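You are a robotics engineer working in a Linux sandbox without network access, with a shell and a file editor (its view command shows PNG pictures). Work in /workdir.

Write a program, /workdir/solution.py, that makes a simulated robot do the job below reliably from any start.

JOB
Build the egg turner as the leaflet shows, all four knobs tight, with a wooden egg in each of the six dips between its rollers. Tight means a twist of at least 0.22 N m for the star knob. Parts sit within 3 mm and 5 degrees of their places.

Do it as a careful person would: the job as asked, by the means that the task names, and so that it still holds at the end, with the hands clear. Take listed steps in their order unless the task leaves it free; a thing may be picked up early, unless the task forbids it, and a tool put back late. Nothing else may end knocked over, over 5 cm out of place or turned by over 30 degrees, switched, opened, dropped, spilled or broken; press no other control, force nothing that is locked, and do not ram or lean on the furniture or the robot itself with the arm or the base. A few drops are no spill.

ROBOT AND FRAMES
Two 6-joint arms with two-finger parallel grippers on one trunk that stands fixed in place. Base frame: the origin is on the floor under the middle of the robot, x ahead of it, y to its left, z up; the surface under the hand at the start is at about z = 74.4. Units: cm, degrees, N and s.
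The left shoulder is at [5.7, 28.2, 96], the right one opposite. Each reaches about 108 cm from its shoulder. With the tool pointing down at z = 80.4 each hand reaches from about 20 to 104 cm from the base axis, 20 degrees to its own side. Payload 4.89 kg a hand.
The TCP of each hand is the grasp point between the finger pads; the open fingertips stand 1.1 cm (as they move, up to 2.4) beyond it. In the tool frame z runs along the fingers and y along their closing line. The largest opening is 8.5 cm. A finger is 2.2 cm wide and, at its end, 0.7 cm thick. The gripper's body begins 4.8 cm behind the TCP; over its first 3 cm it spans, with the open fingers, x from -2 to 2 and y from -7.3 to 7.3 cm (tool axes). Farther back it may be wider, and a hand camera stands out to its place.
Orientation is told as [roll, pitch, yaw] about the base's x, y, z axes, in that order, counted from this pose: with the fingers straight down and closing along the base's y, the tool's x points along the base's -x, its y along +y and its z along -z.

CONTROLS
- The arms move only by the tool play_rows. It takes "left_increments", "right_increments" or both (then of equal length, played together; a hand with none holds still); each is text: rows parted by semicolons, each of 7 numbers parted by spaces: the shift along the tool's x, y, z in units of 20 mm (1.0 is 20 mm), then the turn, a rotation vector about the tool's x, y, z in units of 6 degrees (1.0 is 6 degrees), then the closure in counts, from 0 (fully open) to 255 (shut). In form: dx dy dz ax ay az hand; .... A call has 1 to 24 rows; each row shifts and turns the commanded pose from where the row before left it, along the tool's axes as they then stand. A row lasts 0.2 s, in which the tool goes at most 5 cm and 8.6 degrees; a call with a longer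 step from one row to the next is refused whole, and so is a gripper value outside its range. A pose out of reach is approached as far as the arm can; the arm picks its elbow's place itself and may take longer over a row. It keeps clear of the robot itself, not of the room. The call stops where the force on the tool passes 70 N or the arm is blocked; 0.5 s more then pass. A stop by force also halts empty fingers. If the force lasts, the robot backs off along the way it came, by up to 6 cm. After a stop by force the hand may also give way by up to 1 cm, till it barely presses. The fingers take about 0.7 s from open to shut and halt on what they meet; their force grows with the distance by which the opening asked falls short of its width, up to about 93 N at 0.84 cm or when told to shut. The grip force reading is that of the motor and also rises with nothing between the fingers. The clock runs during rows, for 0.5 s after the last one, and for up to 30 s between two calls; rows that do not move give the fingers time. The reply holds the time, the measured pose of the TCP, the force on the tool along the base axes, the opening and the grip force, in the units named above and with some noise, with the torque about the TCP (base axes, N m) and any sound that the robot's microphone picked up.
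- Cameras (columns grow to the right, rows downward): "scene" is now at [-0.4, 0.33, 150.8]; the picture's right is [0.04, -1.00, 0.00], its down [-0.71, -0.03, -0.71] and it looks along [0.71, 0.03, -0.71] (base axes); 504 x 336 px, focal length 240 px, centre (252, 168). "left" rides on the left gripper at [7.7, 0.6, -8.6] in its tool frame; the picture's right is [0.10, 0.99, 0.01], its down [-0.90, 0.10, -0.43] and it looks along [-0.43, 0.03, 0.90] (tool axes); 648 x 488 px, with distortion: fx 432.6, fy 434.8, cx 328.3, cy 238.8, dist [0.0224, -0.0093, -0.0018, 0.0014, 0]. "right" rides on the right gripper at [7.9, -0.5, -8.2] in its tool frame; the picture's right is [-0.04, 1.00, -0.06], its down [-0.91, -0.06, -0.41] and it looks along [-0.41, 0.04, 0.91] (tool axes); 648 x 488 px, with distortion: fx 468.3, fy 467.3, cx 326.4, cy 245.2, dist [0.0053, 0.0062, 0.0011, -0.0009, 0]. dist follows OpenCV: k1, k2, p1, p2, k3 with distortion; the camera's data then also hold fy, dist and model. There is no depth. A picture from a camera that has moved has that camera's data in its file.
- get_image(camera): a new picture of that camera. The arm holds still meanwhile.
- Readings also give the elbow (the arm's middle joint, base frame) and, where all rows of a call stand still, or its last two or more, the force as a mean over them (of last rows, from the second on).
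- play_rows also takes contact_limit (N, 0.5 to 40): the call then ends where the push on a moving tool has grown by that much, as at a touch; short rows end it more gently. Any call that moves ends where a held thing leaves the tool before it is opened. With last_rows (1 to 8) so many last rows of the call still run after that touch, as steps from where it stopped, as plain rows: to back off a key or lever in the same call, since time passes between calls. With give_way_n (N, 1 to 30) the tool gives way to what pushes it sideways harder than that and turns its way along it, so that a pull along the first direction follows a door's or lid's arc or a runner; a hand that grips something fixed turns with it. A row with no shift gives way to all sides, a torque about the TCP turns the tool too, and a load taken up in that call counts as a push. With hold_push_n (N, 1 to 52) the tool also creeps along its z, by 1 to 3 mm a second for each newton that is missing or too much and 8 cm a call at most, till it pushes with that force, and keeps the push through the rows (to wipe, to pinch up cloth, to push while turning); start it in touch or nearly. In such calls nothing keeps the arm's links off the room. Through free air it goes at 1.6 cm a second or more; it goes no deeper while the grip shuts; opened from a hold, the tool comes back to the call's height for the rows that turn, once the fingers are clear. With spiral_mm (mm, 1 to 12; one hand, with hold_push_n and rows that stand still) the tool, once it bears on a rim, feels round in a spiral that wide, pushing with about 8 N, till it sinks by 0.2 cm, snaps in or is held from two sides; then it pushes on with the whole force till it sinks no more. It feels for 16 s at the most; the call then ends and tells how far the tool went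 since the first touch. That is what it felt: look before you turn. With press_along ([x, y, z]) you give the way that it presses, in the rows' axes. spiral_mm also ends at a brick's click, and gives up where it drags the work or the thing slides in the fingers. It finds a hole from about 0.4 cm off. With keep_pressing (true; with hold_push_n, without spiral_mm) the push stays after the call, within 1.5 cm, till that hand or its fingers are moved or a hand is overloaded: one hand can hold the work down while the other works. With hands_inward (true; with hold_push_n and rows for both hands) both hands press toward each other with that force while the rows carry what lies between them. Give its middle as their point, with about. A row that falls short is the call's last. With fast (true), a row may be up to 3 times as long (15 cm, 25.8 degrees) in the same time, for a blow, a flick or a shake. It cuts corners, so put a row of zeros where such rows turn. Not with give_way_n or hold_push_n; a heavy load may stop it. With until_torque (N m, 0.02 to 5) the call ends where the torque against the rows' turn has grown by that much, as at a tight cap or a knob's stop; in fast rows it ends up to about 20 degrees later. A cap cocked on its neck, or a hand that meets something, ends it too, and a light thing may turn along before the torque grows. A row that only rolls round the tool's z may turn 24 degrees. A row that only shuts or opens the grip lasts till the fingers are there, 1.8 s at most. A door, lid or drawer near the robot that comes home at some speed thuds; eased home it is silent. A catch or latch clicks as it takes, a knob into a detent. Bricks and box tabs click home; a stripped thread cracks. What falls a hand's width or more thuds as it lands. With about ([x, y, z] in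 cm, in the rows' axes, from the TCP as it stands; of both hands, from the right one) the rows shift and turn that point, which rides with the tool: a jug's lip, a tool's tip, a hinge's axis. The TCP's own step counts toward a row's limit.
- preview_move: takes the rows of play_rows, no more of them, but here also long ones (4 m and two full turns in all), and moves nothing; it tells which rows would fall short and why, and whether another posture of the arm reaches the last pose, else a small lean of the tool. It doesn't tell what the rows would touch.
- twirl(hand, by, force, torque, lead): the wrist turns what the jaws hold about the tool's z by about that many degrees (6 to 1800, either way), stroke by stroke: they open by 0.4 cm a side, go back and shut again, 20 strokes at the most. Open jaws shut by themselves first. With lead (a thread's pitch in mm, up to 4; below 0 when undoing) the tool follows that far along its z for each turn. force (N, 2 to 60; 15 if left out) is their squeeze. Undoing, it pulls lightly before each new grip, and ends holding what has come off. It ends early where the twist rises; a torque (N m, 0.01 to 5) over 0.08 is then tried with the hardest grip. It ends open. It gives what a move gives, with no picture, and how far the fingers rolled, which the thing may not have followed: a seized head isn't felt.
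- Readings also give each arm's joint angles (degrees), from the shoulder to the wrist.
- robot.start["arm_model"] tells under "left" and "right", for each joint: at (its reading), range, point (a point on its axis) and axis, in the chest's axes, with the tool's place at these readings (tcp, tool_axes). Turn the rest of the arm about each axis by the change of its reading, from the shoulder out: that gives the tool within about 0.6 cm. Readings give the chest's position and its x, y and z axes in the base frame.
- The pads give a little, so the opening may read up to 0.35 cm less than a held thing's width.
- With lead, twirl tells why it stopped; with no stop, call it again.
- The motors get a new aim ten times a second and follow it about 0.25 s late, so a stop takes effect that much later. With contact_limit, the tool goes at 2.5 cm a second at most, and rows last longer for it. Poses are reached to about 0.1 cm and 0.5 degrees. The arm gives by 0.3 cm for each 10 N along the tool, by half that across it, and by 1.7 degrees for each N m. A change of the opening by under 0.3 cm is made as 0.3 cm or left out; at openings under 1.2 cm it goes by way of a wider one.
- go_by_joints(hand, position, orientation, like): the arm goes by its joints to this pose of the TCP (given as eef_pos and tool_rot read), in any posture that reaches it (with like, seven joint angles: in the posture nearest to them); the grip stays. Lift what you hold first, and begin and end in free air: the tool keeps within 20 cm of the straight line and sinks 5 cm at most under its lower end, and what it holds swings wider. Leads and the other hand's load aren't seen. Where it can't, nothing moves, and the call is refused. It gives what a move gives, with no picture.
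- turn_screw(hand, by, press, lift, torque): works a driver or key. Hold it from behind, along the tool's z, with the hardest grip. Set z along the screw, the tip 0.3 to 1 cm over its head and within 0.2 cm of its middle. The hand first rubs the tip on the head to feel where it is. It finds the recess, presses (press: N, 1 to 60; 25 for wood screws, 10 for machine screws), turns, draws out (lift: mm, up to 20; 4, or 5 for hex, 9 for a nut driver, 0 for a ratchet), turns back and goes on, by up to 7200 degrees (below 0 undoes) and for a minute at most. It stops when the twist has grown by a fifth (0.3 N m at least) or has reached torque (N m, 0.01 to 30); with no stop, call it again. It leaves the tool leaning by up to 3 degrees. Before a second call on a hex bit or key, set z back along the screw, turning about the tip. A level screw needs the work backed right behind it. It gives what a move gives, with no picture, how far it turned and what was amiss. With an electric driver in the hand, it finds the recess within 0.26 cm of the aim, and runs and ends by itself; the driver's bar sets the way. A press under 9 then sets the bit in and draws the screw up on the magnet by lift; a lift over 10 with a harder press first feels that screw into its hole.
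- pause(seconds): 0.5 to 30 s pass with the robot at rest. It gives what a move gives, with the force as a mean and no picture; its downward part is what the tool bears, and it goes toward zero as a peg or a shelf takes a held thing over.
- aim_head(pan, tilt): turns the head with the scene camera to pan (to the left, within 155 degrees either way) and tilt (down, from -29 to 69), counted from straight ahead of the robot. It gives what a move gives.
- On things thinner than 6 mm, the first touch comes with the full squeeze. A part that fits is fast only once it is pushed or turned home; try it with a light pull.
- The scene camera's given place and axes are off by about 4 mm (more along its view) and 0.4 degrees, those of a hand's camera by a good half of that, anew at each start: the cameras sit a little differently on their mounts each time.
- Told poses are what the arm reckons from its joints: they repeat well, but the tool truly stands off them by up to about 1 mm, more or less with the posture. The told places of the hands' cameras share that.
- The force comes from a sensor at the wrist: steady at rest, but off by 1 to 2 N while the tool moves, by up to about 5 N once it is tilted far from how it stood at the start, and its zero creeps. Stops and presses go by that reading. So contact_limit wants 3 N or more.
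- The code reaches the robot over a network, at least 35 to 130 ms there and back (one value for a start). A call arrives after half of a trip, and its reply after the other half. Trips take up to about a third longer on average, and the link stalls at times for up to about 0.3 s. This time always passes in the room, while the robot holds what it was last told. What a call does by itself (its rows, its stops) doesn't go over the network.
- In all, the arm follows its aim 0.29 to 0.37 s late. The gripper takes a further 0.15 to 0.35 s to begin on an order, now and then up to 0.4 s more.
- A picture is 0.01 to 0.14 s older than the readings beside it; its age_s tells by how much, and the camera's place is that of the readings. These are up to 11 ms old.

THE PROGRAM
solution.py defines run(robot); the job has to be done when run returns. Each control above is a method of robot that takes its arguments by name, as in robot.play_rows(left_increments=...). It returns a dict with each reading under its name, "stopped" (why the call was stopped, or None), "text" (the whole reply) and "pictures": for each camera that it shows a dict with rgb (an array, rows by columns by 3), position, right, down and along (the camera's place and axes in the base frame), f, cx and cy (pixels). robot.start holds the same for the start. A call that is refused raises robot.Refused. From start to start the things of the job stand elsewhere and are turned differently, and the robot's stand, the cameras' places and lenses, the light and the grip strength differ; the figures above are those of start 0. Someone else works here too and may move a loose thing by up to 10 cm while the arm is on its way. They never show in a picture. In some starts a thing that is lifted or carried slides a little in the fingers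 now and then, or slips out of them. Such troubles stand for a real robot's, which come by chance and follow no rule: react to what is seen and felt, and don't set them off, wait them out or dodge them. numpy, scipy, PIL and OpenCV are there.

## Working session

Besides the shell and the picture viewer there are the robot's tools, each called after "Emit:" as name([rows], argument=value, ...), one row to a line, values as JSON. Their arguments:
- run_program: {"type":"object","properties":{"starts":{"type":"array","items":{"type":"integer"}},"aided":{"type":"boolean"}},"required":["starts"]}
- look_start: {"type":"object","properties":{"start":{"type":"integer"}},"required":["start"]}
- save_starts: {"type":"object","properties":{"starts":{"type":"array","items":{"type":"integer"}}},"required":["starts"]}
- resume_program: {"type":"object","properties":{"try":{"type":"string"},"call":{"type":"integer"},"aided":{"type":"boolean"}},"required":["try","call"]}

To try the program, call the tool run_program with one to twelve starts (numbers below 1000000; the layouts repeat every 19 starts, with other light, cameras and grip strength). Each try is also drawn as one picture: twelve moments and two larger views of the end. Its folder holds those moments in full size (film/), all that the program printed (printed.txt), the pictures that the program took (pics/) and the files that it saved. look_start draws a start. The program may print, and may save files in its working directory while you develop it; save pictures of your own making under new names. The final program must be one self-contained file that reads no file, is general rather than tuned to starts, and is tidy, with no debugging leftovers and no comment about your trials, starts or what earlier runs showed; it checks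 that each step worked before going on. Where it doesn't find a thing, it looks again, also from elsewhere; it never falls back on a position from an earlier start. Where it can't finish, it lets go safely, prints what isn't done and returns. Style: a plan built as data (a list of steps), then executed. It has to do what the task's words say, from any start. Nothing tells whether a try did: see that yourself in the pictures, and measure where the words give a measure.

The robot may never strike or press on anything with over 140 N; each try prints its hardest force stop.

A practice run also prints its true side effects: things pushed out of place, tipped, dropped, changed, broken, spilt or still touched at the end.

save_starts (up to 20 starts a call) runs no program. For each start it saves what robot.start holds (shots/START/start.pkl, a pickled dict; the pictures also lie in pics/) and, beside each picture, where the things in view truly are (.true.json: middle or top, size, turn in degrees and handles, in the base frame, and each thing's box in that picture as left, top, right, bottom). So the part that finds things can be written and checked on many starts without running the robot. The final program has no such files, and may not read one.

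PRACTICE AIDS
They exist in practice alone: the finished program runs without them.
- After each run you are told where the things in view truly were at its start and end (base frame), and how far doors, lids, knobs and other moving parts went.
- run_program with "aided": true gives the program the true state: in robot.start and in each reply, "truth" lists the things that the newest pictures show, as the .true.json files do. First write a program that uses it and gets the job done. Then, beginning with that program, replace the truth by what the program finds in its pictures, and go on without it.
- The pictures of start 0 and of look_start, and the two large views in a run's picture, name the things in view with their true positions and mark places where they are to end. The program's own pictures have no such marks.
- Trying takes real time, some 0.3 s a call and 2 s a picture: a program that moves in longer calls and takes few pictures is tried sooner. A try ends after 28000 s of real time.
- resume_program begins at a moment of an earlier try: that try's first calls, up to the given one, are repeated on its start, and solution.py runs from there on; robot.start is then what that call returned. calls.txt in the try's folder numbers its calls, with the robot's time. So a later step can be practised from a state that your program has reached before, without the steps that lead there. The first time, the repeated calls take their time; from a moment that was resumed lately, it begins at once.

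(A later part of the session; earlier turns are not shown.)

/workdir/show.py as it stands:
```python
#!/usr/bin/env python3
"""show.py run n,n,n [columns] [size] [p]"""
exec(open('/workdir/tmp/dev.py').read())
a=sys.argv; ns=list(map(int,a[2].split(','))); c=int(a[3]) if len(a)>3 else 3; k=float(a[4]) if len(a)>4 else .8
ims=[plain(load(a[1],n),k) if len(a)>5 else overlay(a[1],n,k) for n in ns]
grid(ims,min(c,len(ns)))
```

```bash
cd /workdir && python3 - <<'E'
import numpy as np,glob,re
seqs=[]
for f in sorted(glob.glob('runs/038*/printed.txt')):
    cur=[]
    for l in open(f):
        if ' stroke ' in l: cur=[]
        elif '   torque' in l:
            t=l.split()[-1]; cur=[] if t=='stop' else cur+[float(t)]
        elif ' tight ' in l: seqs.append(cur)
out=[]
for s in seqs:
    if len(s)>=6:
        k=np.arange(len(s))-len(s)+1; p=np.polyfit(k,s,1); out.append((p[0],p[1],np.std(s-np.polyval(p,k),ddof=2)))
out=np.array(out); print(len(out),'slope',np.percentile(out[:,0],[5,25,50,75,95]).round(3),'end',np.percentile(out[:,1],[0,5,50,95]).round(2),'sd',np.percentile(out[:,2],[5,50,95]).round(2))
rng=np.random.default_rng(0)
for slope,sd in((.03,.12),(.04,.09),(.02,.12),(.06,.06)):
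  for n,T in((4,.28),(4,.32),(5,.3),(6,.28),(6,.3)):
    true=np.clip(.03+slope*(np.arange(-4,60)+rng.random((20000,1))),.03,None); y=true+rng.normal(0,sd,true.shape)
    m=np.apply_along_axis(lambda r:np.convolve(r,np.ones(n)/n)[:len(r)],1,y); e=true[np.arange(len(y)),(m>T).argmax(1)]
    print(slope,sd,n,T,'P(<.22)=%.4f'%(e<.22).mean(),np.percentile(e,[1,50,99]).round(2))
E
```

```text
39 slope [0.02  0.029 0.038 0.055 0.075] end [0.29 0.3  0.37 0.45] sd [0.04 0.1  0.16]
0.03 0.12 4 0.28 P(<.22)=0.0283 [0.2  0.33 0.45]
0.03 0.12 4 0.32 P(<.22)=0.0036 [0.24 0.37 0.49]
0.03 0.12 5 0.3 P(<.22)=0.0022 [0.25 0.37 0.49]
0.03 0.12 6 0.28 P(<.22)=0.0014 [0.25 0.37 0.48]
0.03 0.12 6 0.3 P(<.22)=0.0003 [0.28 0.39 0.5 ]
0.04 0.09 4 0.28 P(<.22)=0.0013 [0.25 0.36 0.46]
0.04 0.09 4 0.32 P(<.22)=0.0001 [0.29 0.4  0.5 ]
0.04 0.09 5 0.3 P(<.22)=0.0000 [0.3  0.4  0.49]
0.04 0.09 6 0.28 P(<.22)=0.0000 [0.31 0.4  0.49]
0.04 0.09 6 0.3 P(<.22)=0.0000 [0.33 0.42 0.51]
0.02 0.12 4 0.28 P(<.22)=0.0709 [0.17 0.3  0.41]
0.02 0.12 4 0.32 P(<.22)=0.0133 [0.22 0.34 0.45]
0.02 0.12 5 0.3 P(<.22)=0.0089 [0.22 0.34 0.44]
0.02 0.12 6 0.28 P(<.22)=0.0094 [0.22 0.33 0.44]
0.02 0.12 6 0.3 P(<.22)=0.0028 [0.24 0.35 0.46]
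0.06 0.06 4 0.28 P(<.22)=0.0000 [0.32 0.4  0.48]
0.06 0.06 4 0.32 P(<.22)=0.0000 [0.36 0.44 0.52]
0.06 0.06 5 0.3 P(<.22)=0.0000 [0.38 0.45 0.52]
0.06 0.06 6 0.28 P(<.22)=0.0000 [0.39 0.46 0.53]
0.06 0.06 6 0.3 P(<.22)=0.0000 [0.41 0.48 0.55]
```

```bash
cd /workdir && ./show.py 038_start129 141,145,146,147,183,184 3 .85; grep -A12 "^c1773 " runs/038_start129/printed.txt | tail -12 | cut -c1-150; grep -h " hold bar" runs/03[168]*/printed.txt | cut -d' ' -f9- | sort | cut -c1-110; grep -c nudge runs/038*/printed.txt
```

```text
c1776 v184 in hand 0.78 106 <0.01 0.00 0.01 | 0.00 0.00 -0.00>
c1779 v184 lowered True 0.81
c1780 v184 lowered False -0.04
c1786 v185 board 0.90 0.93 201 <-0.02 -0.01 0.00 | 0.00 0.00 0.01>
c1786 v185    seat roller [-9.30 -1.40] True 0.88 106 <0.08 0.02 0.01 | 0.00 0.79 0.36>
c1786 v185    seat roller [-3.10 -1.40] True 0.91 104 <0.04 0.04 -0.00 | 0.00 1.29 0.11>
c1786 v185    seat roller [3.10 -1.40] True 0.88 106 <0.15 -0.05 -0.01 | 0.00 0.34 -0.05>
c1786 v185    seat roller [9.30 -1.40] True 0.95 101 <-0.14 -0.07 -0.01 | -0.01 1.25 -0.64>
c1786 v185    seat bar [0 9.40] True 0.95 154 <0.00 0.07 0.00 | 0.00 0.00 -179.94>
c1786 v185 == CHECKPOINT mount egg clock 2804.50 23:40
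c1786 v185 hold egg [-6.20 2.32 6.40 90] left <-0.39 0.00 1.40 | 0.00 -6.00 0.00> 3.63 None
c1789 v186 follow egg 1.00 39 <-0.11 -0.02 0.04 | -0.01 -0.19 -0.23>
left <-0.00 -0.20 4.28 | 0.00 -6.00 90.00> 2.62 None
left <-0.00 -0.39 4.09 | 0.00 -12.00 90.00> 2.98 None
left <-0.00 -0.59 3.93 | 0.00 -18.00 90.00> 3.32 None
left <-0.00 -0.59 3.93 | 0.00 -18.00 90.00> 3.36 None
left <-0.00 -0.59 3.93 | 0.00 -18.00 90.00> 3.39 None
left <-0.00 -0.59 4.10 | 0.00 -18.00 90.00> 3.33 None
left <-0.00 -0.99 3.91 | 0.00 -30.00 90.00> 5.19 None
left <-0.00 0.39 4.04 | 0.00 -12.00 -90.00> 2.86 None
left <-0.00 0.39 4.09 | 0.00 -12.00 -90.00> 2.89 None
left <-0.00 0.39 4.09 | 0.00 -12.00 -90.00> 2.98 None
left <-0.00 0.39 4.10 | 0.00 -12.00 -90.00> 3.02 None
left <-0.00 0.39 4.16 | 0.00 -12.00 -90.00> 2.80 None
left <-0.00 0.39 4.17 | 0.00 -12.00 -90.00> 2.80 None
left <-0.00 0.39 4.23 | 0.00 -12.00 -90.00> 3.14 None
left <-0.00 0.39 4.23 | 0.00 -12.00 -90.00> 3.18 None
left <-0.00 0.59 3.94 | -0.00 -18.00 -90.00> 3.58 None
left <-0.00 0.59 3.94 | -0.00 -18.00 -90.00> 3.60 None
left <-0.00 0.59 3.98 | -0.00 -18.00 -90.00> 3.32 None
left <-0.00 0.59 4.11 | -0.00 -18.00 -90.00> 3.38 None
left <-0.00 0.59 4.20 | -0.00 -18.00 -90.00> 3.28 None
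left <-0.00 0.59 4.22 | -0.00 -18.00 -90.00> 3.41 None
left <-0.00 0.77 3.94 | -0.00 -24.00 -90.00> 4.18 None
left <-0.00 0.99 3.93 | -0.00 -30.00 -90.00> 10.92 <76.41 -0.65 104.12 | -45.00 -75.00 45.00>
left <-0.00 0.99 3.93 | -0.00 -30.00 -90.00> 4.99 None
left <-10.64 0.00 2.78 | 0.00 -24.00 0.00> 7.01 None
left <-3.35 0.00 2.58 | 0.00 0.00 0.00> 1.85 None
left <-3.35 0.00 2.58 | 0.00 0.00 0.00> 1.88 None
left <-3.46 0.00 2.60 | 0.00 0.00 0.00> 2.22 None
left <-3.56 0.00 2.66 | 0.00 -6.00 0.00> 1.43 None
left <0.00 0.00 4.04 | 0.00 0.00 -90.00> 2.27 None
left <0.00 0.00 4.08 | 0.00 0.00 90.00> 2.38 None
left <3.26 -0.00 2.64 | 0.00 -6.00 180.00> 2.13 None
runs/038_start116/printed.txt:2
runs/038_start117/printed.txt:6
runs/038_start118/printed.txt:2
runs/038_start119/printed.txt:0
runs/038_start127/printed.txt:4
runs/038_start128/printed.txt:0
runs/038_start129/printed.txt:20
runs/038_start134/printed.txt:2
runs/038_start140/printed.txt:8
runs/038_start142/printed.txt:0
runs/038_start143/printed.txt:0
runs/038_start144/printed.txt:2
```

View /workdir/tmp/a.png

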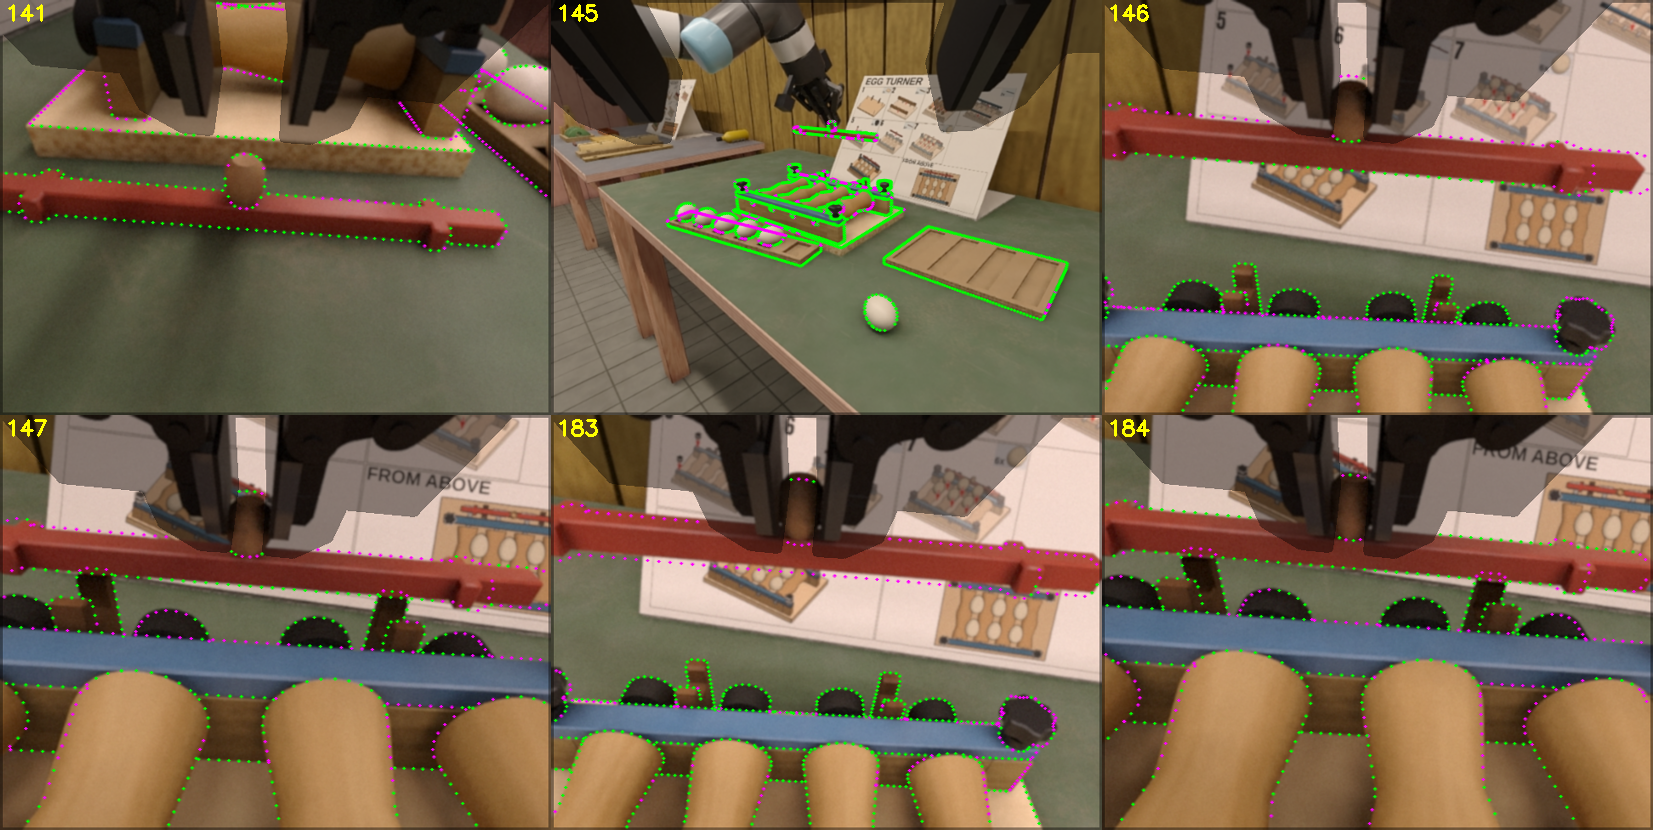

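```bash
cd /workdir && cat > drift.sh <<'E'
#!/bin/bash
for d in /workdir/runs/$1*; do echo "== $(basename $d)"; awk '/CHECKPOINT/{if(s!="" && on) print c, s; s=""; c=$1" "$5" "$6; if($6=="strip") on=1} /seat roller/{x=$0; sub(/.*</,"",x); split(x,a," "); s=s" "a[1]}' $d/printed.txt | sed 's/0\././g; s/mount/m/; s/tighten/T/; s/nudge/N/; s/^c[0-9]* //' | paste -sd'|' | cut -c1-900; done
E
chmod +x drift.sh; ./drift.sh 038; sed -n '/^c845 /,/^c900 /p' runs/038_start129/log.txt | cut -c1-175 | grep -v pause | head -40; grep " stroke " runs/038_start129/printed.txt
```

```text
== 038_start116
m strip  -.04 .00 .12 -.05|m strip  -.04 -.00 .13 -.04|m knob  -.02 .00 .13 -.04|T knob  -.03 .00 .12 -.04|m knob  -.02 .01 .13 -.03|T knob  -.02 .01 .12 -.03|m knob  -.04 -.00 .12 -.03|T knob  -.04 -.00 .12 -.03|m knob  -.03 .01 .13 -.02|T knob  -.03 .01 .13 -.01|m bar  -.03 .00 .12 -.04
== 038_start117
m strip  -.01 .05 -.05 -.11|m strip  -.02 .04 -.08 -.12|m knob  -.03 .04 -.08 -.13|T knob  -.03 .02 -.09 -.15|m knob  -.05 .00 -.10 -.14|T knob  -.04 .02 -.07 -.12|m knob  -.05 .04 -.04 -.07|T knob  -.05 .02 -.04 -.08|m knob  -.04 .04 -.04 -.07|T knob  -.04 .03 -.04 -.07|m bar  -.03 .05 -.03 -.08
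== 038_start118
m strip  -.02 .10 .04 .02|m strip  .01 .10 .05 .03|m knob  .02 .10 .05 .02|T knob  -.00 .11 .05 .03|m knob  -.03 .08 .03 .01|T knob  -.02 .08 .04 .03|m knob  .03 .09 .07 .02|T knob  -.01 .05 .05 .03|m knob  .02 .16 .08 .07|T knob  .02 .10 .02 .05|m bar  .02 .14 .08 .06
== 038_start119
m strip  .05 .06 .12 .04|m strip  .05 .08 .15 .05|m knob  .07 .10 .14 .06|T knob  .10 .11 .15 .08|m knob  .09 .06 .12 .02|T knob  .13 .13 .16 .06|m knob  .13 .09 .13 .00|T knob  .14 .09 .12 -.06|m knob  .10 .08 .11 -.07|T knob  .10 .07 .12 -.08|m bar  .15 .10 .14 .07
== 038_start127
m strip  .03 .06 .14 .05|m strip  .04 .07 .17 .07|m knob  .04 .12 .17 .08|T knob  .04 .12 .18 .09|N roller  .04 .12 -.06 .07|m knob  .02 .04 -.11 -.01|T knob  .07 .12 -.04 .10|m knob  .05 .09 -.06 .03|T knob  .08 .14 .01 .14|m knob  .01 .09 .01 .13|T knob  .05 .14 .03 .18|N roller  .02 .11 .03 .04|m bar  .05 .15 .08 .08
== 038_start128
m strip  -.04 .04 .01 .06|m strip  -.06 .02 -.01 .05|m knob  -.04 .04 -.00 .05|T knob  -.07 .01 -.03 .04|m knob  -.05 .02 -.01 .05|T knob  -.06 .02 -.01 .06|m knob  -.09 .00 -.01 .08|T knob  -.09 .01 -.01 .08|take_stock knob  -.05 .05 .02 .10|m knob  -.05 .04 .01 .08|T knob  -.06 .03 .00 .07|m bar  -.04 .04 .01 .08
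== 038_start129
m strip  .04 .09 .03 .05|m strip  .06 .14 .07 .08|take_stock knob  .11 .19 .04 .01|N roller  .09 -.02 .04 .06|m knob  .10 .00 .06 .07|T knob  .12 .02 .07 .07|m knob  .08 .02 .06 .08|T knob  .20 .15 .15 .23|N roller  .08 .14 .22 .19|N roller  .11 .14 .07 .21|N roller  .05 .08 .01 .00|m knob  .05 .11 .01 -.00|T knob  .34 .36 .33 .31|N roller  .08 .38 .40 .43|N roller  .10 .11 .40 .42|N roller  .10 .10 .04 .42|N roller  .07 .05 .00 .02|m knob  .07 .06 -.04 -.00|T knob  .13 -.00 -.31 -.19|N roller  .17 .04 .15 -.13|take_stock bar  .19 -.03 .15 -.22|N roller  .08 -.01 .14 -.14|m bar  .08 .04 .15 -.14
== 038_start134
m strip  .03 .11 .07 .09|m strip  .07 .13 .08 .14|m knob  .08 .12 .07 .10|T knob  .06 .12 .07 .10|m knob  .05 .14 .08 .10|T knob  .07 .16 .11 .13|m knob  .04 .13 .08 .10|T knob  .06 .17 .09 .10|N roller  .06 -.00 .10 .13|m knob  .02 .00 .08 .11|T knob  .06 .02 .08 .09|m bar  .04 .00 .10 .11
== 038_start140
m strip  -.13 -.09 -.13 -.10|m strip  -.15 -.12 -.14 -.12|m knob  -.13 -.11 -.12 -.09|T knob  -.14 -.12 -.14 -.12|take_stock knob  -.12 -.10 -.13 -.11|m knob  -.13 -.10 -.13 -.11|T knob  -.05 -.03 -.07 -.06|m knob  -.04 -.02 -.05 -.04|T knob  .26 .26 .27 .28|N roller  -.00 .29 .29 .29|N roller  -.00 -.03 .28 .29|N roller  .01 -.03 .00 .29|N roller  .00 -.04 -.02 -.01|m knob  -.01 -.05 -.02 -.01|T knob  .03 -.04 -.03 -.03|m bar  .07 -.00 .01 -.01
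== 038_start142
m strip  .05 .02 .05 .02|m strip  .04 .03 .06 .02|m knob  .05 .04 .07 .03|T knob  -.02 .00 .03 .02|m knob  .04 .01 .05 .02|T knob  .03 .01 .04 .04|m knob  .02 .02 .02 .01|T knob  .01 .02 .02 -.00|m knob  -.00 -.03 -.02 -.03|T knob  .02 .06 .01 -.06|m bar  .02 -.00 .08 .07
== 038_start143
m strip  .03 -.02 .03 .00|m strip  .04 -.00 .03 .02|m knob  .02 .00 .02 .00|T knob  .03 .01 .03 .01|m knob  .03 .00 .04 .03|T knob  .03 -.00 .05 .06|m knob  .05 .04 .07 .05|T knob  .09 .07 .09 .03|m knob  .07 .06 .09 .07|T knob  .09 .08 .10 .08|m bar  .05 .04 .08 .06
== 038_start144
m strip  .01 .05 .04 .09|m strip  .12 .04 .06 .10|m knob  .07 .04 .09 .12|T knob  .07 .07 .10 .19|N roller  .02 -.01 .03 -.04|m knob  .00 .00 .01 -.06|T knob  .07 .02 .05 -.02|m knob  .01 .01 .04 -.02|T knob  .08 .07 .08 .00|m knob  -.00 .00 .03 -.01|T knob  .00 -.02 .01 -.07|m bar  .10 .04 .10 .05
c396 v85 stroke left 9 <-0.36 0.00 3.41 | 0.00 -12.00 0.00> -0.08 0.67
c650 v94 stroke left 25 <0.00 0.00 3.45 | 0.00 0.00 -60.00> -1.68 0.64
c845 v112 stroke right 9 <-0.44 0.77 3.27 | 0.00 -30.00 -60.00> 0.87 0.71
c1432 v133 stroke right 25 <-0.09 -0.16 3.44 | 0.00 -6.00 60.00> -1.55 0.68
```

```bash
cd /workdir && grep " stroke " runs/038_start140/printed.txt; awk '{n=substr($1,2)+0} n>=778 && n<=1030' runs/038_start140/log.txt | grep -v pause | sed 's/0 / /g; s/0]/]/g' | cut -c1-165 | awk 'NR<=16 || (NR>60&&NR<=68) || (NR>140&&NR<=148) || NR>185'; echo; awk '{n=substr($1,2)+0} n>=846 && n<=1300' runs/038_start129/log.txt | grep -v pause | sed 's/0 / /g; s/0]/]/g' | cut -c1-175 | awk 'NR<=16 || (NR>100&&NR<=116)'; ./drift.sh 036 | grep -oE "== .*|[^|]*\|T knob[^|]*\.[2-4][0-9][^|]*"
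```

```text
c353 v70 stroke left 9 <-0.35 0.60 3.28 | 0.00 -24.00 -60.00> 0.37 0.55
c630 v95 stroke left 25 <0.00 0.00 3.43 | 0.00 0.00 0.00> -1.78 0.47
c777 v104 stroke right 9 <-0.53 0.00 3.34 | 0.00 -18.00 0.00> 0.22 0.51
c1065 v125 stroke right 25 <-0.18 0.00 3.42 | 0.00 -6.00 0.00> -1.75 0.47
c778 1340.3 play_ r 14 [49.07 -40.98 104.2] [-0.3 -45.9 46.1] F [0.9 -0.4 1.5] T [-0.11 0.24 0.06] w 8.53 0.1 
c779 1344.6 play_ l 14 [82.84 17.1 80.43] [-0.1 0.2 -1.1] F [-0.8 0.1 -0.3] T [-0.01 -0.11 0.01] w 0. 54.1 
c78 1349.8 play_ l 24 conta=4 [82.84 17.14 77.49] [-0.1 0.2 -1.1] F [-0.4 -0.3 0.6] T [0.04 -0.11 0.01] w 0. 55.3 row 23 (left hand): the force on the tool changed b
c781 1351.5 play_ l 5 hold_=15 keep_=True [82.83 17.14 77.48] [-0.1 0.0 -1.1] F [-5.26 1.01 13.58] T [0.08 -0.04 0.02] w 0. 64.1 
c782 1355.2 play_ r 14 [92.22 -10.01 94.46] [-0.2 -17.9 29.0] F [0.9 -0.1 0.4] T [-0.02 0.16 0.0] w 8.53 0. other [-5.2 0.3 15.4] 
c787 1360.7 play_ r 7 [92.29 -10.03 86.44] [-0.2 -18.0 29.0] F [1.5 0.2 0.7] T [-0.06 0.25 0.02] w 3.71 0. other [-5.3 1.1 15.5] 
c791 1366.5 play_ r 9 conta=6 [92.16 -10.08 83.43] [-0.2 -18.1 29.0] F [1.1 0.0 0.7] T [-0.03 0.2 0.02] w 3.71 0. other [-4.9 1.1 15.2] 
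c792 1368.7 play_ r 1 [92.17 -9.99 83.4] [-0.1 -18.1 29.0] F [-0.12 1.4 0.82] T [0.04 0.22 0.05] w 2.49 72.5 other [-4.7 0.9 15.3] 
c793 1371. play_ r 8 until=0.12 [92.19 -9.44 83.4] [-0.1 -18.1 -31.3] F [4.0 5.0 -0.1] T [-0.1 0.21 0.03] w 2.49 72.4 other [-4.8 0.5 15.3] 
c794 1373.2 play_ r 1 [92.16 -9.45 83.45] [-0.1 -18.1 -31.4] F [1.58 0.5 -0.4] T [0.0 0.16 -0.03] w 3.71 0. other [-4.5 0.9 15.3] 
c795 1375.8 play_ r 5 fast=True [92.22 -10.14 83.31] [-0.1 -18.1 28.5] F [1.0 -0.2 0.5] T [0.01 0.16 0.02] w 3.71 0.2 other [-4.5 0.7 15.6] 
c796 1377.5 play_ r 1 [92.17 -10.01 83.38] [0.0 -18.1 29.0] F [-1.4 -0.5 1.4] T [0.06 0.23 0.03] w 2.49 60.3 other [-4.0 0.6 15.1] 
c797 1379.8 play_ r 8 until=0.12 [92.19 -9.44 83.34] [0.0 -18.1 -31.0] F [2.0 1.3 0.3] T [0.02 0.16 0.01] w 2.49 59.9 other [-4.3 0.4 15.0] 
c798 1381.1 play_ r 1 [92.15 -9.45 83.29] [0.0 -18.2 -31.0] F [1.77 0.08 0.05] T [0.01 0.2 -0.03] w 3.71 0.1 other [-4.2 0.7 15.3] 
c799 1383.2 play_ r 5 fast=True [92.15 -10.0 83.29] [0.0 -17.9 28.9] F [1.1 -0.2 0.2] T [-0.01 0.19 0.0] w 3.71 0. other [-4.0 1.0 14.9] 
c80 1384.8 play_ r 1 [92.2 -9.97 83.33] [0.0 -18.0 28.9] F [0.5 0.2 0.5] T [0.04 0.15 0.03] w 2.49 59.3 other [-3.8 0.5 15.2] 
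c845 1467.8 play_ r 8 until=0.12 [92.2 -9.5 83.13] [-0.2 -18.1 -30.7] F [2.9 0.4 0.1] T [0.07 0.14 0.01] w 2.49 59.3 other [-2.1 -0.1 14.9] 
c846 1469.2 play_ r 1 [92.05 -9.51 83.19] [-0.2 -18.1 -30.7] F [2.02 0.07 -0.28] T [0.03 0.16 -0.03] w 3.71 0.1 other [-2.0 0.1 14.7] 
c847 1470.9 play_ r 5 fast=True [92.19 -10.03 83.17] [-0.1 -17.9 29.2] F [1.3 -0.1 0.6] T [-0.03 0.22 0.02] w 3.71 0.1 other [-1.9 0.5 14.7] 
c848 1472.5 play_ r 1 [92.16 -10.03 83.21] [-0.1 -18.0 29.3] F [3.2 -0.1 2.8] T [-0.02 0.22 0.01] w 2.49 58.8 other [-1.8 0.1 14.7] 
c849 1474.8 play_ r 8 until=0.12 [92.16 -9.48 83.19] [-0.1 -18.0 -30.9] F [3.9 0.8 1.5] T [0.06 0.2 -0.01] w 2.49 58.3 other [-1.7 -0.3 14.6] 
c85 1476.2 play_ r 1 [92.12 -9.49 83.13] [-0.1 -18.1 -30.9] F [2.2 0.21 0.66] T [0.0 0.18 -0.03] w 3.71 0.1 other [-1.9 0.3 14.5] 
c851 1477.9 play_ r 5 fast=True [92.08 -10.06 83.17] [-0.6 -17.9 29.2] F [1.2 0.0 0.9] T [-0.04 0.22 0.0] w 3.71 0. other [-2.1 0.3 15.0] 
c852 1479.5 play_ r 1 [92.09 -10.1 83.13] [-0.1 -17.7 29.1] F [-3.5 -3.4 0.8] T [0.01 0.16 0.03] w 2.49 73.1 other [-1.2 -0.3 14.0] 
c961 1642.1 play_ r 1 [92.17 -9.97 82.81] [-0.3 -17.7 21.8] F [1.31 -0.07 1.27] T [-0.05 0.22 0.0] w 3.71 0.1 other [-0.6 0.1 14.3] 
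c962 1643.6 play_ r 4 [92.15 -9.88 86.81] [-0.3 -17.7 21.8] F [1.2 -0.2 0.5] T [0.0 0.23 0.0] w 3.71 0.1 other [-0.4 -0.1 13.8] 
c963 1645.2 play_ r 4 [92.12 -9.93 91.84] [-0.3 -17.9 21.8] F [1.1 0.0 0.2] T [-0.01 0.18 -0.01] w 8.53 0. other [-0.6 0.0 14.3] 
c964 1647.6 play_ l 8 [82.83 17.15 87.73] [-0.1 -0.1 -1.1] F [0.2 -0.1 -0.4] T [0.03 0.01 -0.02] w 0. 54.9 
c965 1651.9 play_ l 13 [49.06 40.98 104.0] [0.4 -46.0 -46.3] F [0.7 1.2 1.2] T [0.0 0.17 -0.13] w 8.53 0. 
c966 1654.1 play_ r 7 [74.87 3.49 102.27] [-0.2 -14.0 -1.1] F [1.1 -0.3 0.3] T [0.01 0.18 -0.01] w 8.53 0. 
c969 1659.5 play_ r 14 [49.16 -41.01 104.03] [-0.1 -46.0 46.2] F [0.8 0.0 1.8] T [-0.17 0.25 0.02] w 8.53 0. 
c97 1663.6 play_ l 12 [81.66 12.32 90.24] [0.1 -6.2 -1.9] F [-0.1 0.3 -0.7] T [-0.03 -0.01 0.01] w 8.53 0.1 

c846 1418.5 play_ r 16 [48.87 -40.81 103.97] [-0.6 -46.3 46.4] F [0.3 2.9 -1.4] T [-0.12 -0.06 -0.2] w 8.51 0.1 
c847 1423. play_ l 14 [88.47 18.8 80.85] [-0.1 0.4 6.2] F [1.0 0.1 -0.1] T [-0.02 0.12 0.04] w 0. 50. 
c848 1428.1 play_ l 24 conta=4 [88.48 18.82 77.94] [-0.2 0.3 6.2] F [0.9 -0.2 0.2] T [0.0 0.13 0.05] w 0. 49.3 row 23 (left hand): the force on the tool changed by as much as 
c849 1429.8 play_ l 5 hold_=15 keep_=True [88.47 18.82 77.93] [-0.1 0.1 6.2] F [-3.53 0.81 13.0] T [0.06 0.14 0.04] w 0. 67.7 
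c85 1433.7 play_ r 15 [98.58 -7.69 94.96] [0.4 -29.9 36.3] F [0.0 1.5 -1.5] T [-0.11 -0.06 -0.11] w 8.51 0. other [-2.8 0.5 13.8] 
c855 1439.9 play_ r 7 [98.54 -7.66 87.01] [0.2 -30.1 36.4] F [0.6 2.1 -1.6] T [-0.14 -0.01 -0.1] w 3.68 0.1 other [-3.4 0.5 14.1] 
c859 1445.5 play_ r 9 conta=6 [98.51 -7.66 83.94] [0.2 -30.1 36.4] F [0.5 1.7 -0.8] T [-0.15 0.03 -0.08] w 3.68 0. other [-3.1 0.8 14.8] 
c86 1447. play_ r 1 [98.56 -7.79 83.95] [0.0 -30.2 36.4] F [2.01 -0.23 -0.92] T [-0.17 -0.02 -0.11] w 2.48 67.2 other [-2.8 1.3 14.4] 
c861 1449.3 play_ r 8 until=0.12 [98.45 -6.82 83.94] [0.0 -30.2 -23.5] F [1.7 -0.8 -0.8] T [-0.05 -0.12 -0.01] w 2.48 67.5 other [-2.7 0.5 14.2] 
c862 1450.5 play_ r 1 [98.41 -6.72 84.02] [-0.3 -29.8 -23.4] F [-0.29 -0.19 -1.26] T [-0.09 -0.16 -0.04] w 3.75 0. other [-2.5 0.8 14.3] 
c863 1452.2 play_ r 5 fast=True [98.5 -7.61 83.98] [0.1 -29.8 36.4] F [0.2 1.6 -0.8] T [-0.12 -0.02 -0.12] w 3.75 0. other [-4.0 0.4 16.0] 
c864 1453.7 play_ r 1 [98.63 -7.74 84.04] [-0.1 -29.8 36.3] F [2.3 -0.5 -1.3] T [-0.18 -0.06 -0.11] w 2.48 62.8 other [-3.7 0.8 14.6] 
c865 1456.3 play_ r 8 until=0.12 [98.52 -6.86 84.05] [0.0 -29.9 -23.9] F [1.5 0.3 -0.4] T [-0.03 -0.11 -0.03] w 2.48 62.2 other [-4.1 1.0 14.7] row 8 (right hand): the torque 
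c866 1457.6 play_ r 1 [98.54 -6.86 84.07] [0.0 -29.9 -23.9] F [-0.02 0.51 -1.21] T [-0.1 -0.17 -0.01] w 3.75 0.2 other [-3.5 0.7 14.7] 
c867 1459.3 play_ r 5 fast=True [98.6 -7.63 84.09] [-0.1 -29.9 36.7] F [0.0 2.0 -1.0] T [-0.15 -0.05 -0.15] w 3.75 0.1 other [-4.7 2.5 15.5] 
c868 1460.8 play_ r 1 [98.62 -7.8 84.04] [-0.1 -29.9 36.7] F [-0.6 -0.7 -1.0] T [-0.16 -0.04 -0.13] w 2.53 61.9 other [-3.1 0.8 14.3] 
c1049 1683.2 play_ r 6 until=0.12 [98.54 -6.93 83.85] [-0.3 -30.1 -23.5] F [-5.7 -6.3 0.4] T [0.05 -0.18 -0.05] w 2.48 77.1 other [1.1 0.8 13.4] 
c105 1685.1 play_ r 1 [98.57 -6.93 83.85] [-0.2 -30.2 -23.4] F [-0.12 0.51 -0.78] T [-0.12 -0.08 -0.04] w 3.75 0.1 other [0.4 0.7 14.5] 
c1051 1686.8 play_ r 5 fast=True [98.62 -7.66 83.93] [0.0 -30.2 36.2] F [0.1 1.9 -0.9] T [-0.15 -0.03 -0.14] w 3.75 0.1 other [-0.4 1.8 16.2] 
c1052 1688.5 play_ r 1 [98.64 -7.73 83.88] [0.0 -30.2 36.1] F [-2.0 -1.2 0.3] T [-0.18 -0.02 -0.11] w 2.53 62.7 other [0.5 0.7 13.8] 
c1053 1690.8 play_ r 8 until=0.12 [98.56 -6.92 83.84] [-0.1 -30.0 -23.7] F [-5.6 -4.8 0.2] T [0.04 -0.12 -0.06] w 2.48 62.8 other [0.8 0.7 15.3] 
c1054 1692.6 play_ r 1 [98.54 -6.92 83.86] [0.0 -30.1 -23.6] F [-0.26 0.23 -0.06] T [-0.02 -0.01 0.0] w 3.75 0.1 other [-0.3 0.9 15.9] 
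c1055 1694.4 play_ r 5 fast=True [98.63 -7.66 83.87] [-0.1 -30.1 36.4] F [0.7 2.2 -1.5] T [-0.18 0.02 -0.13] w 3.75 0. other [-0.9 0.9 16.2] 
c1056 1696.7 play_ r 1 [98.7 -7.69 83.9] [-0.2 -30.1 36.3] F [1.35 0.37 -0.66] T [-0.17 0.02 -0.11] w 2.48 76.8 other [0.1 1.1 14.5] 
c1057 1699.3 play_ r 8 until=0.12 [98.61 -6.96 83.9] [-0.1 -30.2 -23.7] F [1.5 0.0 -0.6] T [-0.05 -0.1 -0.01] w 2.48 76.9 other [-0.1 0.6 14.4] row 8 (right hand): the torque 
c1058 1700.6 play_ r 1 [98.64 -6.95 83.91] [-0.1 -30.2 -23.7] F [0.17 0.26 -0.75] T [-0.03 -0.04 0.0] w 3.75 0.1 other [0.0 0.7 14.3] 
c1059 1702.3 play_ r 5 fast=True [98.58 -7.72 83.81] [0.0 -29.9 36.7] F [-0.2 2.4 -1.8] T [-0.18 -0.11 -0.17] w 3.75 0.1 other [-0.5 2.0 14.8] 
c106 1703.8 play_ r 1 [98.59 -7.76 83.8] [0.0 -29.9 36.7] F [0.36 1.74 -1.02] T [-0.16 -0.01 -0.1] w 2.48 62.8 other [0.4 0.3 14.0] 
c1061 1704.6 play_ r 1 [98.57 -7.71 83.8] [0.1 -29.9 33.0] F [-3.5 -0.8 -0.2] T [-0.14 0.03 -0.08] w 2.48 62.5 other [0.7 0.5 14.3] 
c1065 1708.7 play_ r 1 [98.56 -7.67 83.83] [0.0 -29.9 29.1] F [-1.7 -1.6 0.3] T [-0.17 0.04 -0.13] w 2.48 62.5 other [1.0 0.8 13.4] 
c1069 1712.7 play_ r 1 [98.54 -7.62 83.83] [0.0 -30.0 25.5] F [2.6 -0.8 0.3] T [-0.16 0.0 -0.13] w 2.48 62.4 other [-0.3 1.1 15.8] 
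c1073 1716.7 play_ r 1 [98.51 -7.58 83.83] [0.0 -30.0 21.6] F [2.2 -0.1 0.9] T [-0.16 -0.01 -0.14] w 2.48 62.8 other [-0.4 1.0 15.9] 
== 036_start114
== 036_start116
== 036_start117
== 036_start118
== 036_start119
== 036_start120
m knob  .16 .14 .05 .07|T knob  .30 .35 .28 .23
== 036_start122
== 036_start126
== 036_start127
== 036_start128
== 036_start129
m knob  .03 .14 .16 -.03|T knob  .05 .19 .20 .00
m knob  -.02 .03 .02 .01|T knob  .19 .27 .29 .30
== 036_start132
m knob  .09 .06 .02 .04|T knob  .31 .21 .22 .23
```

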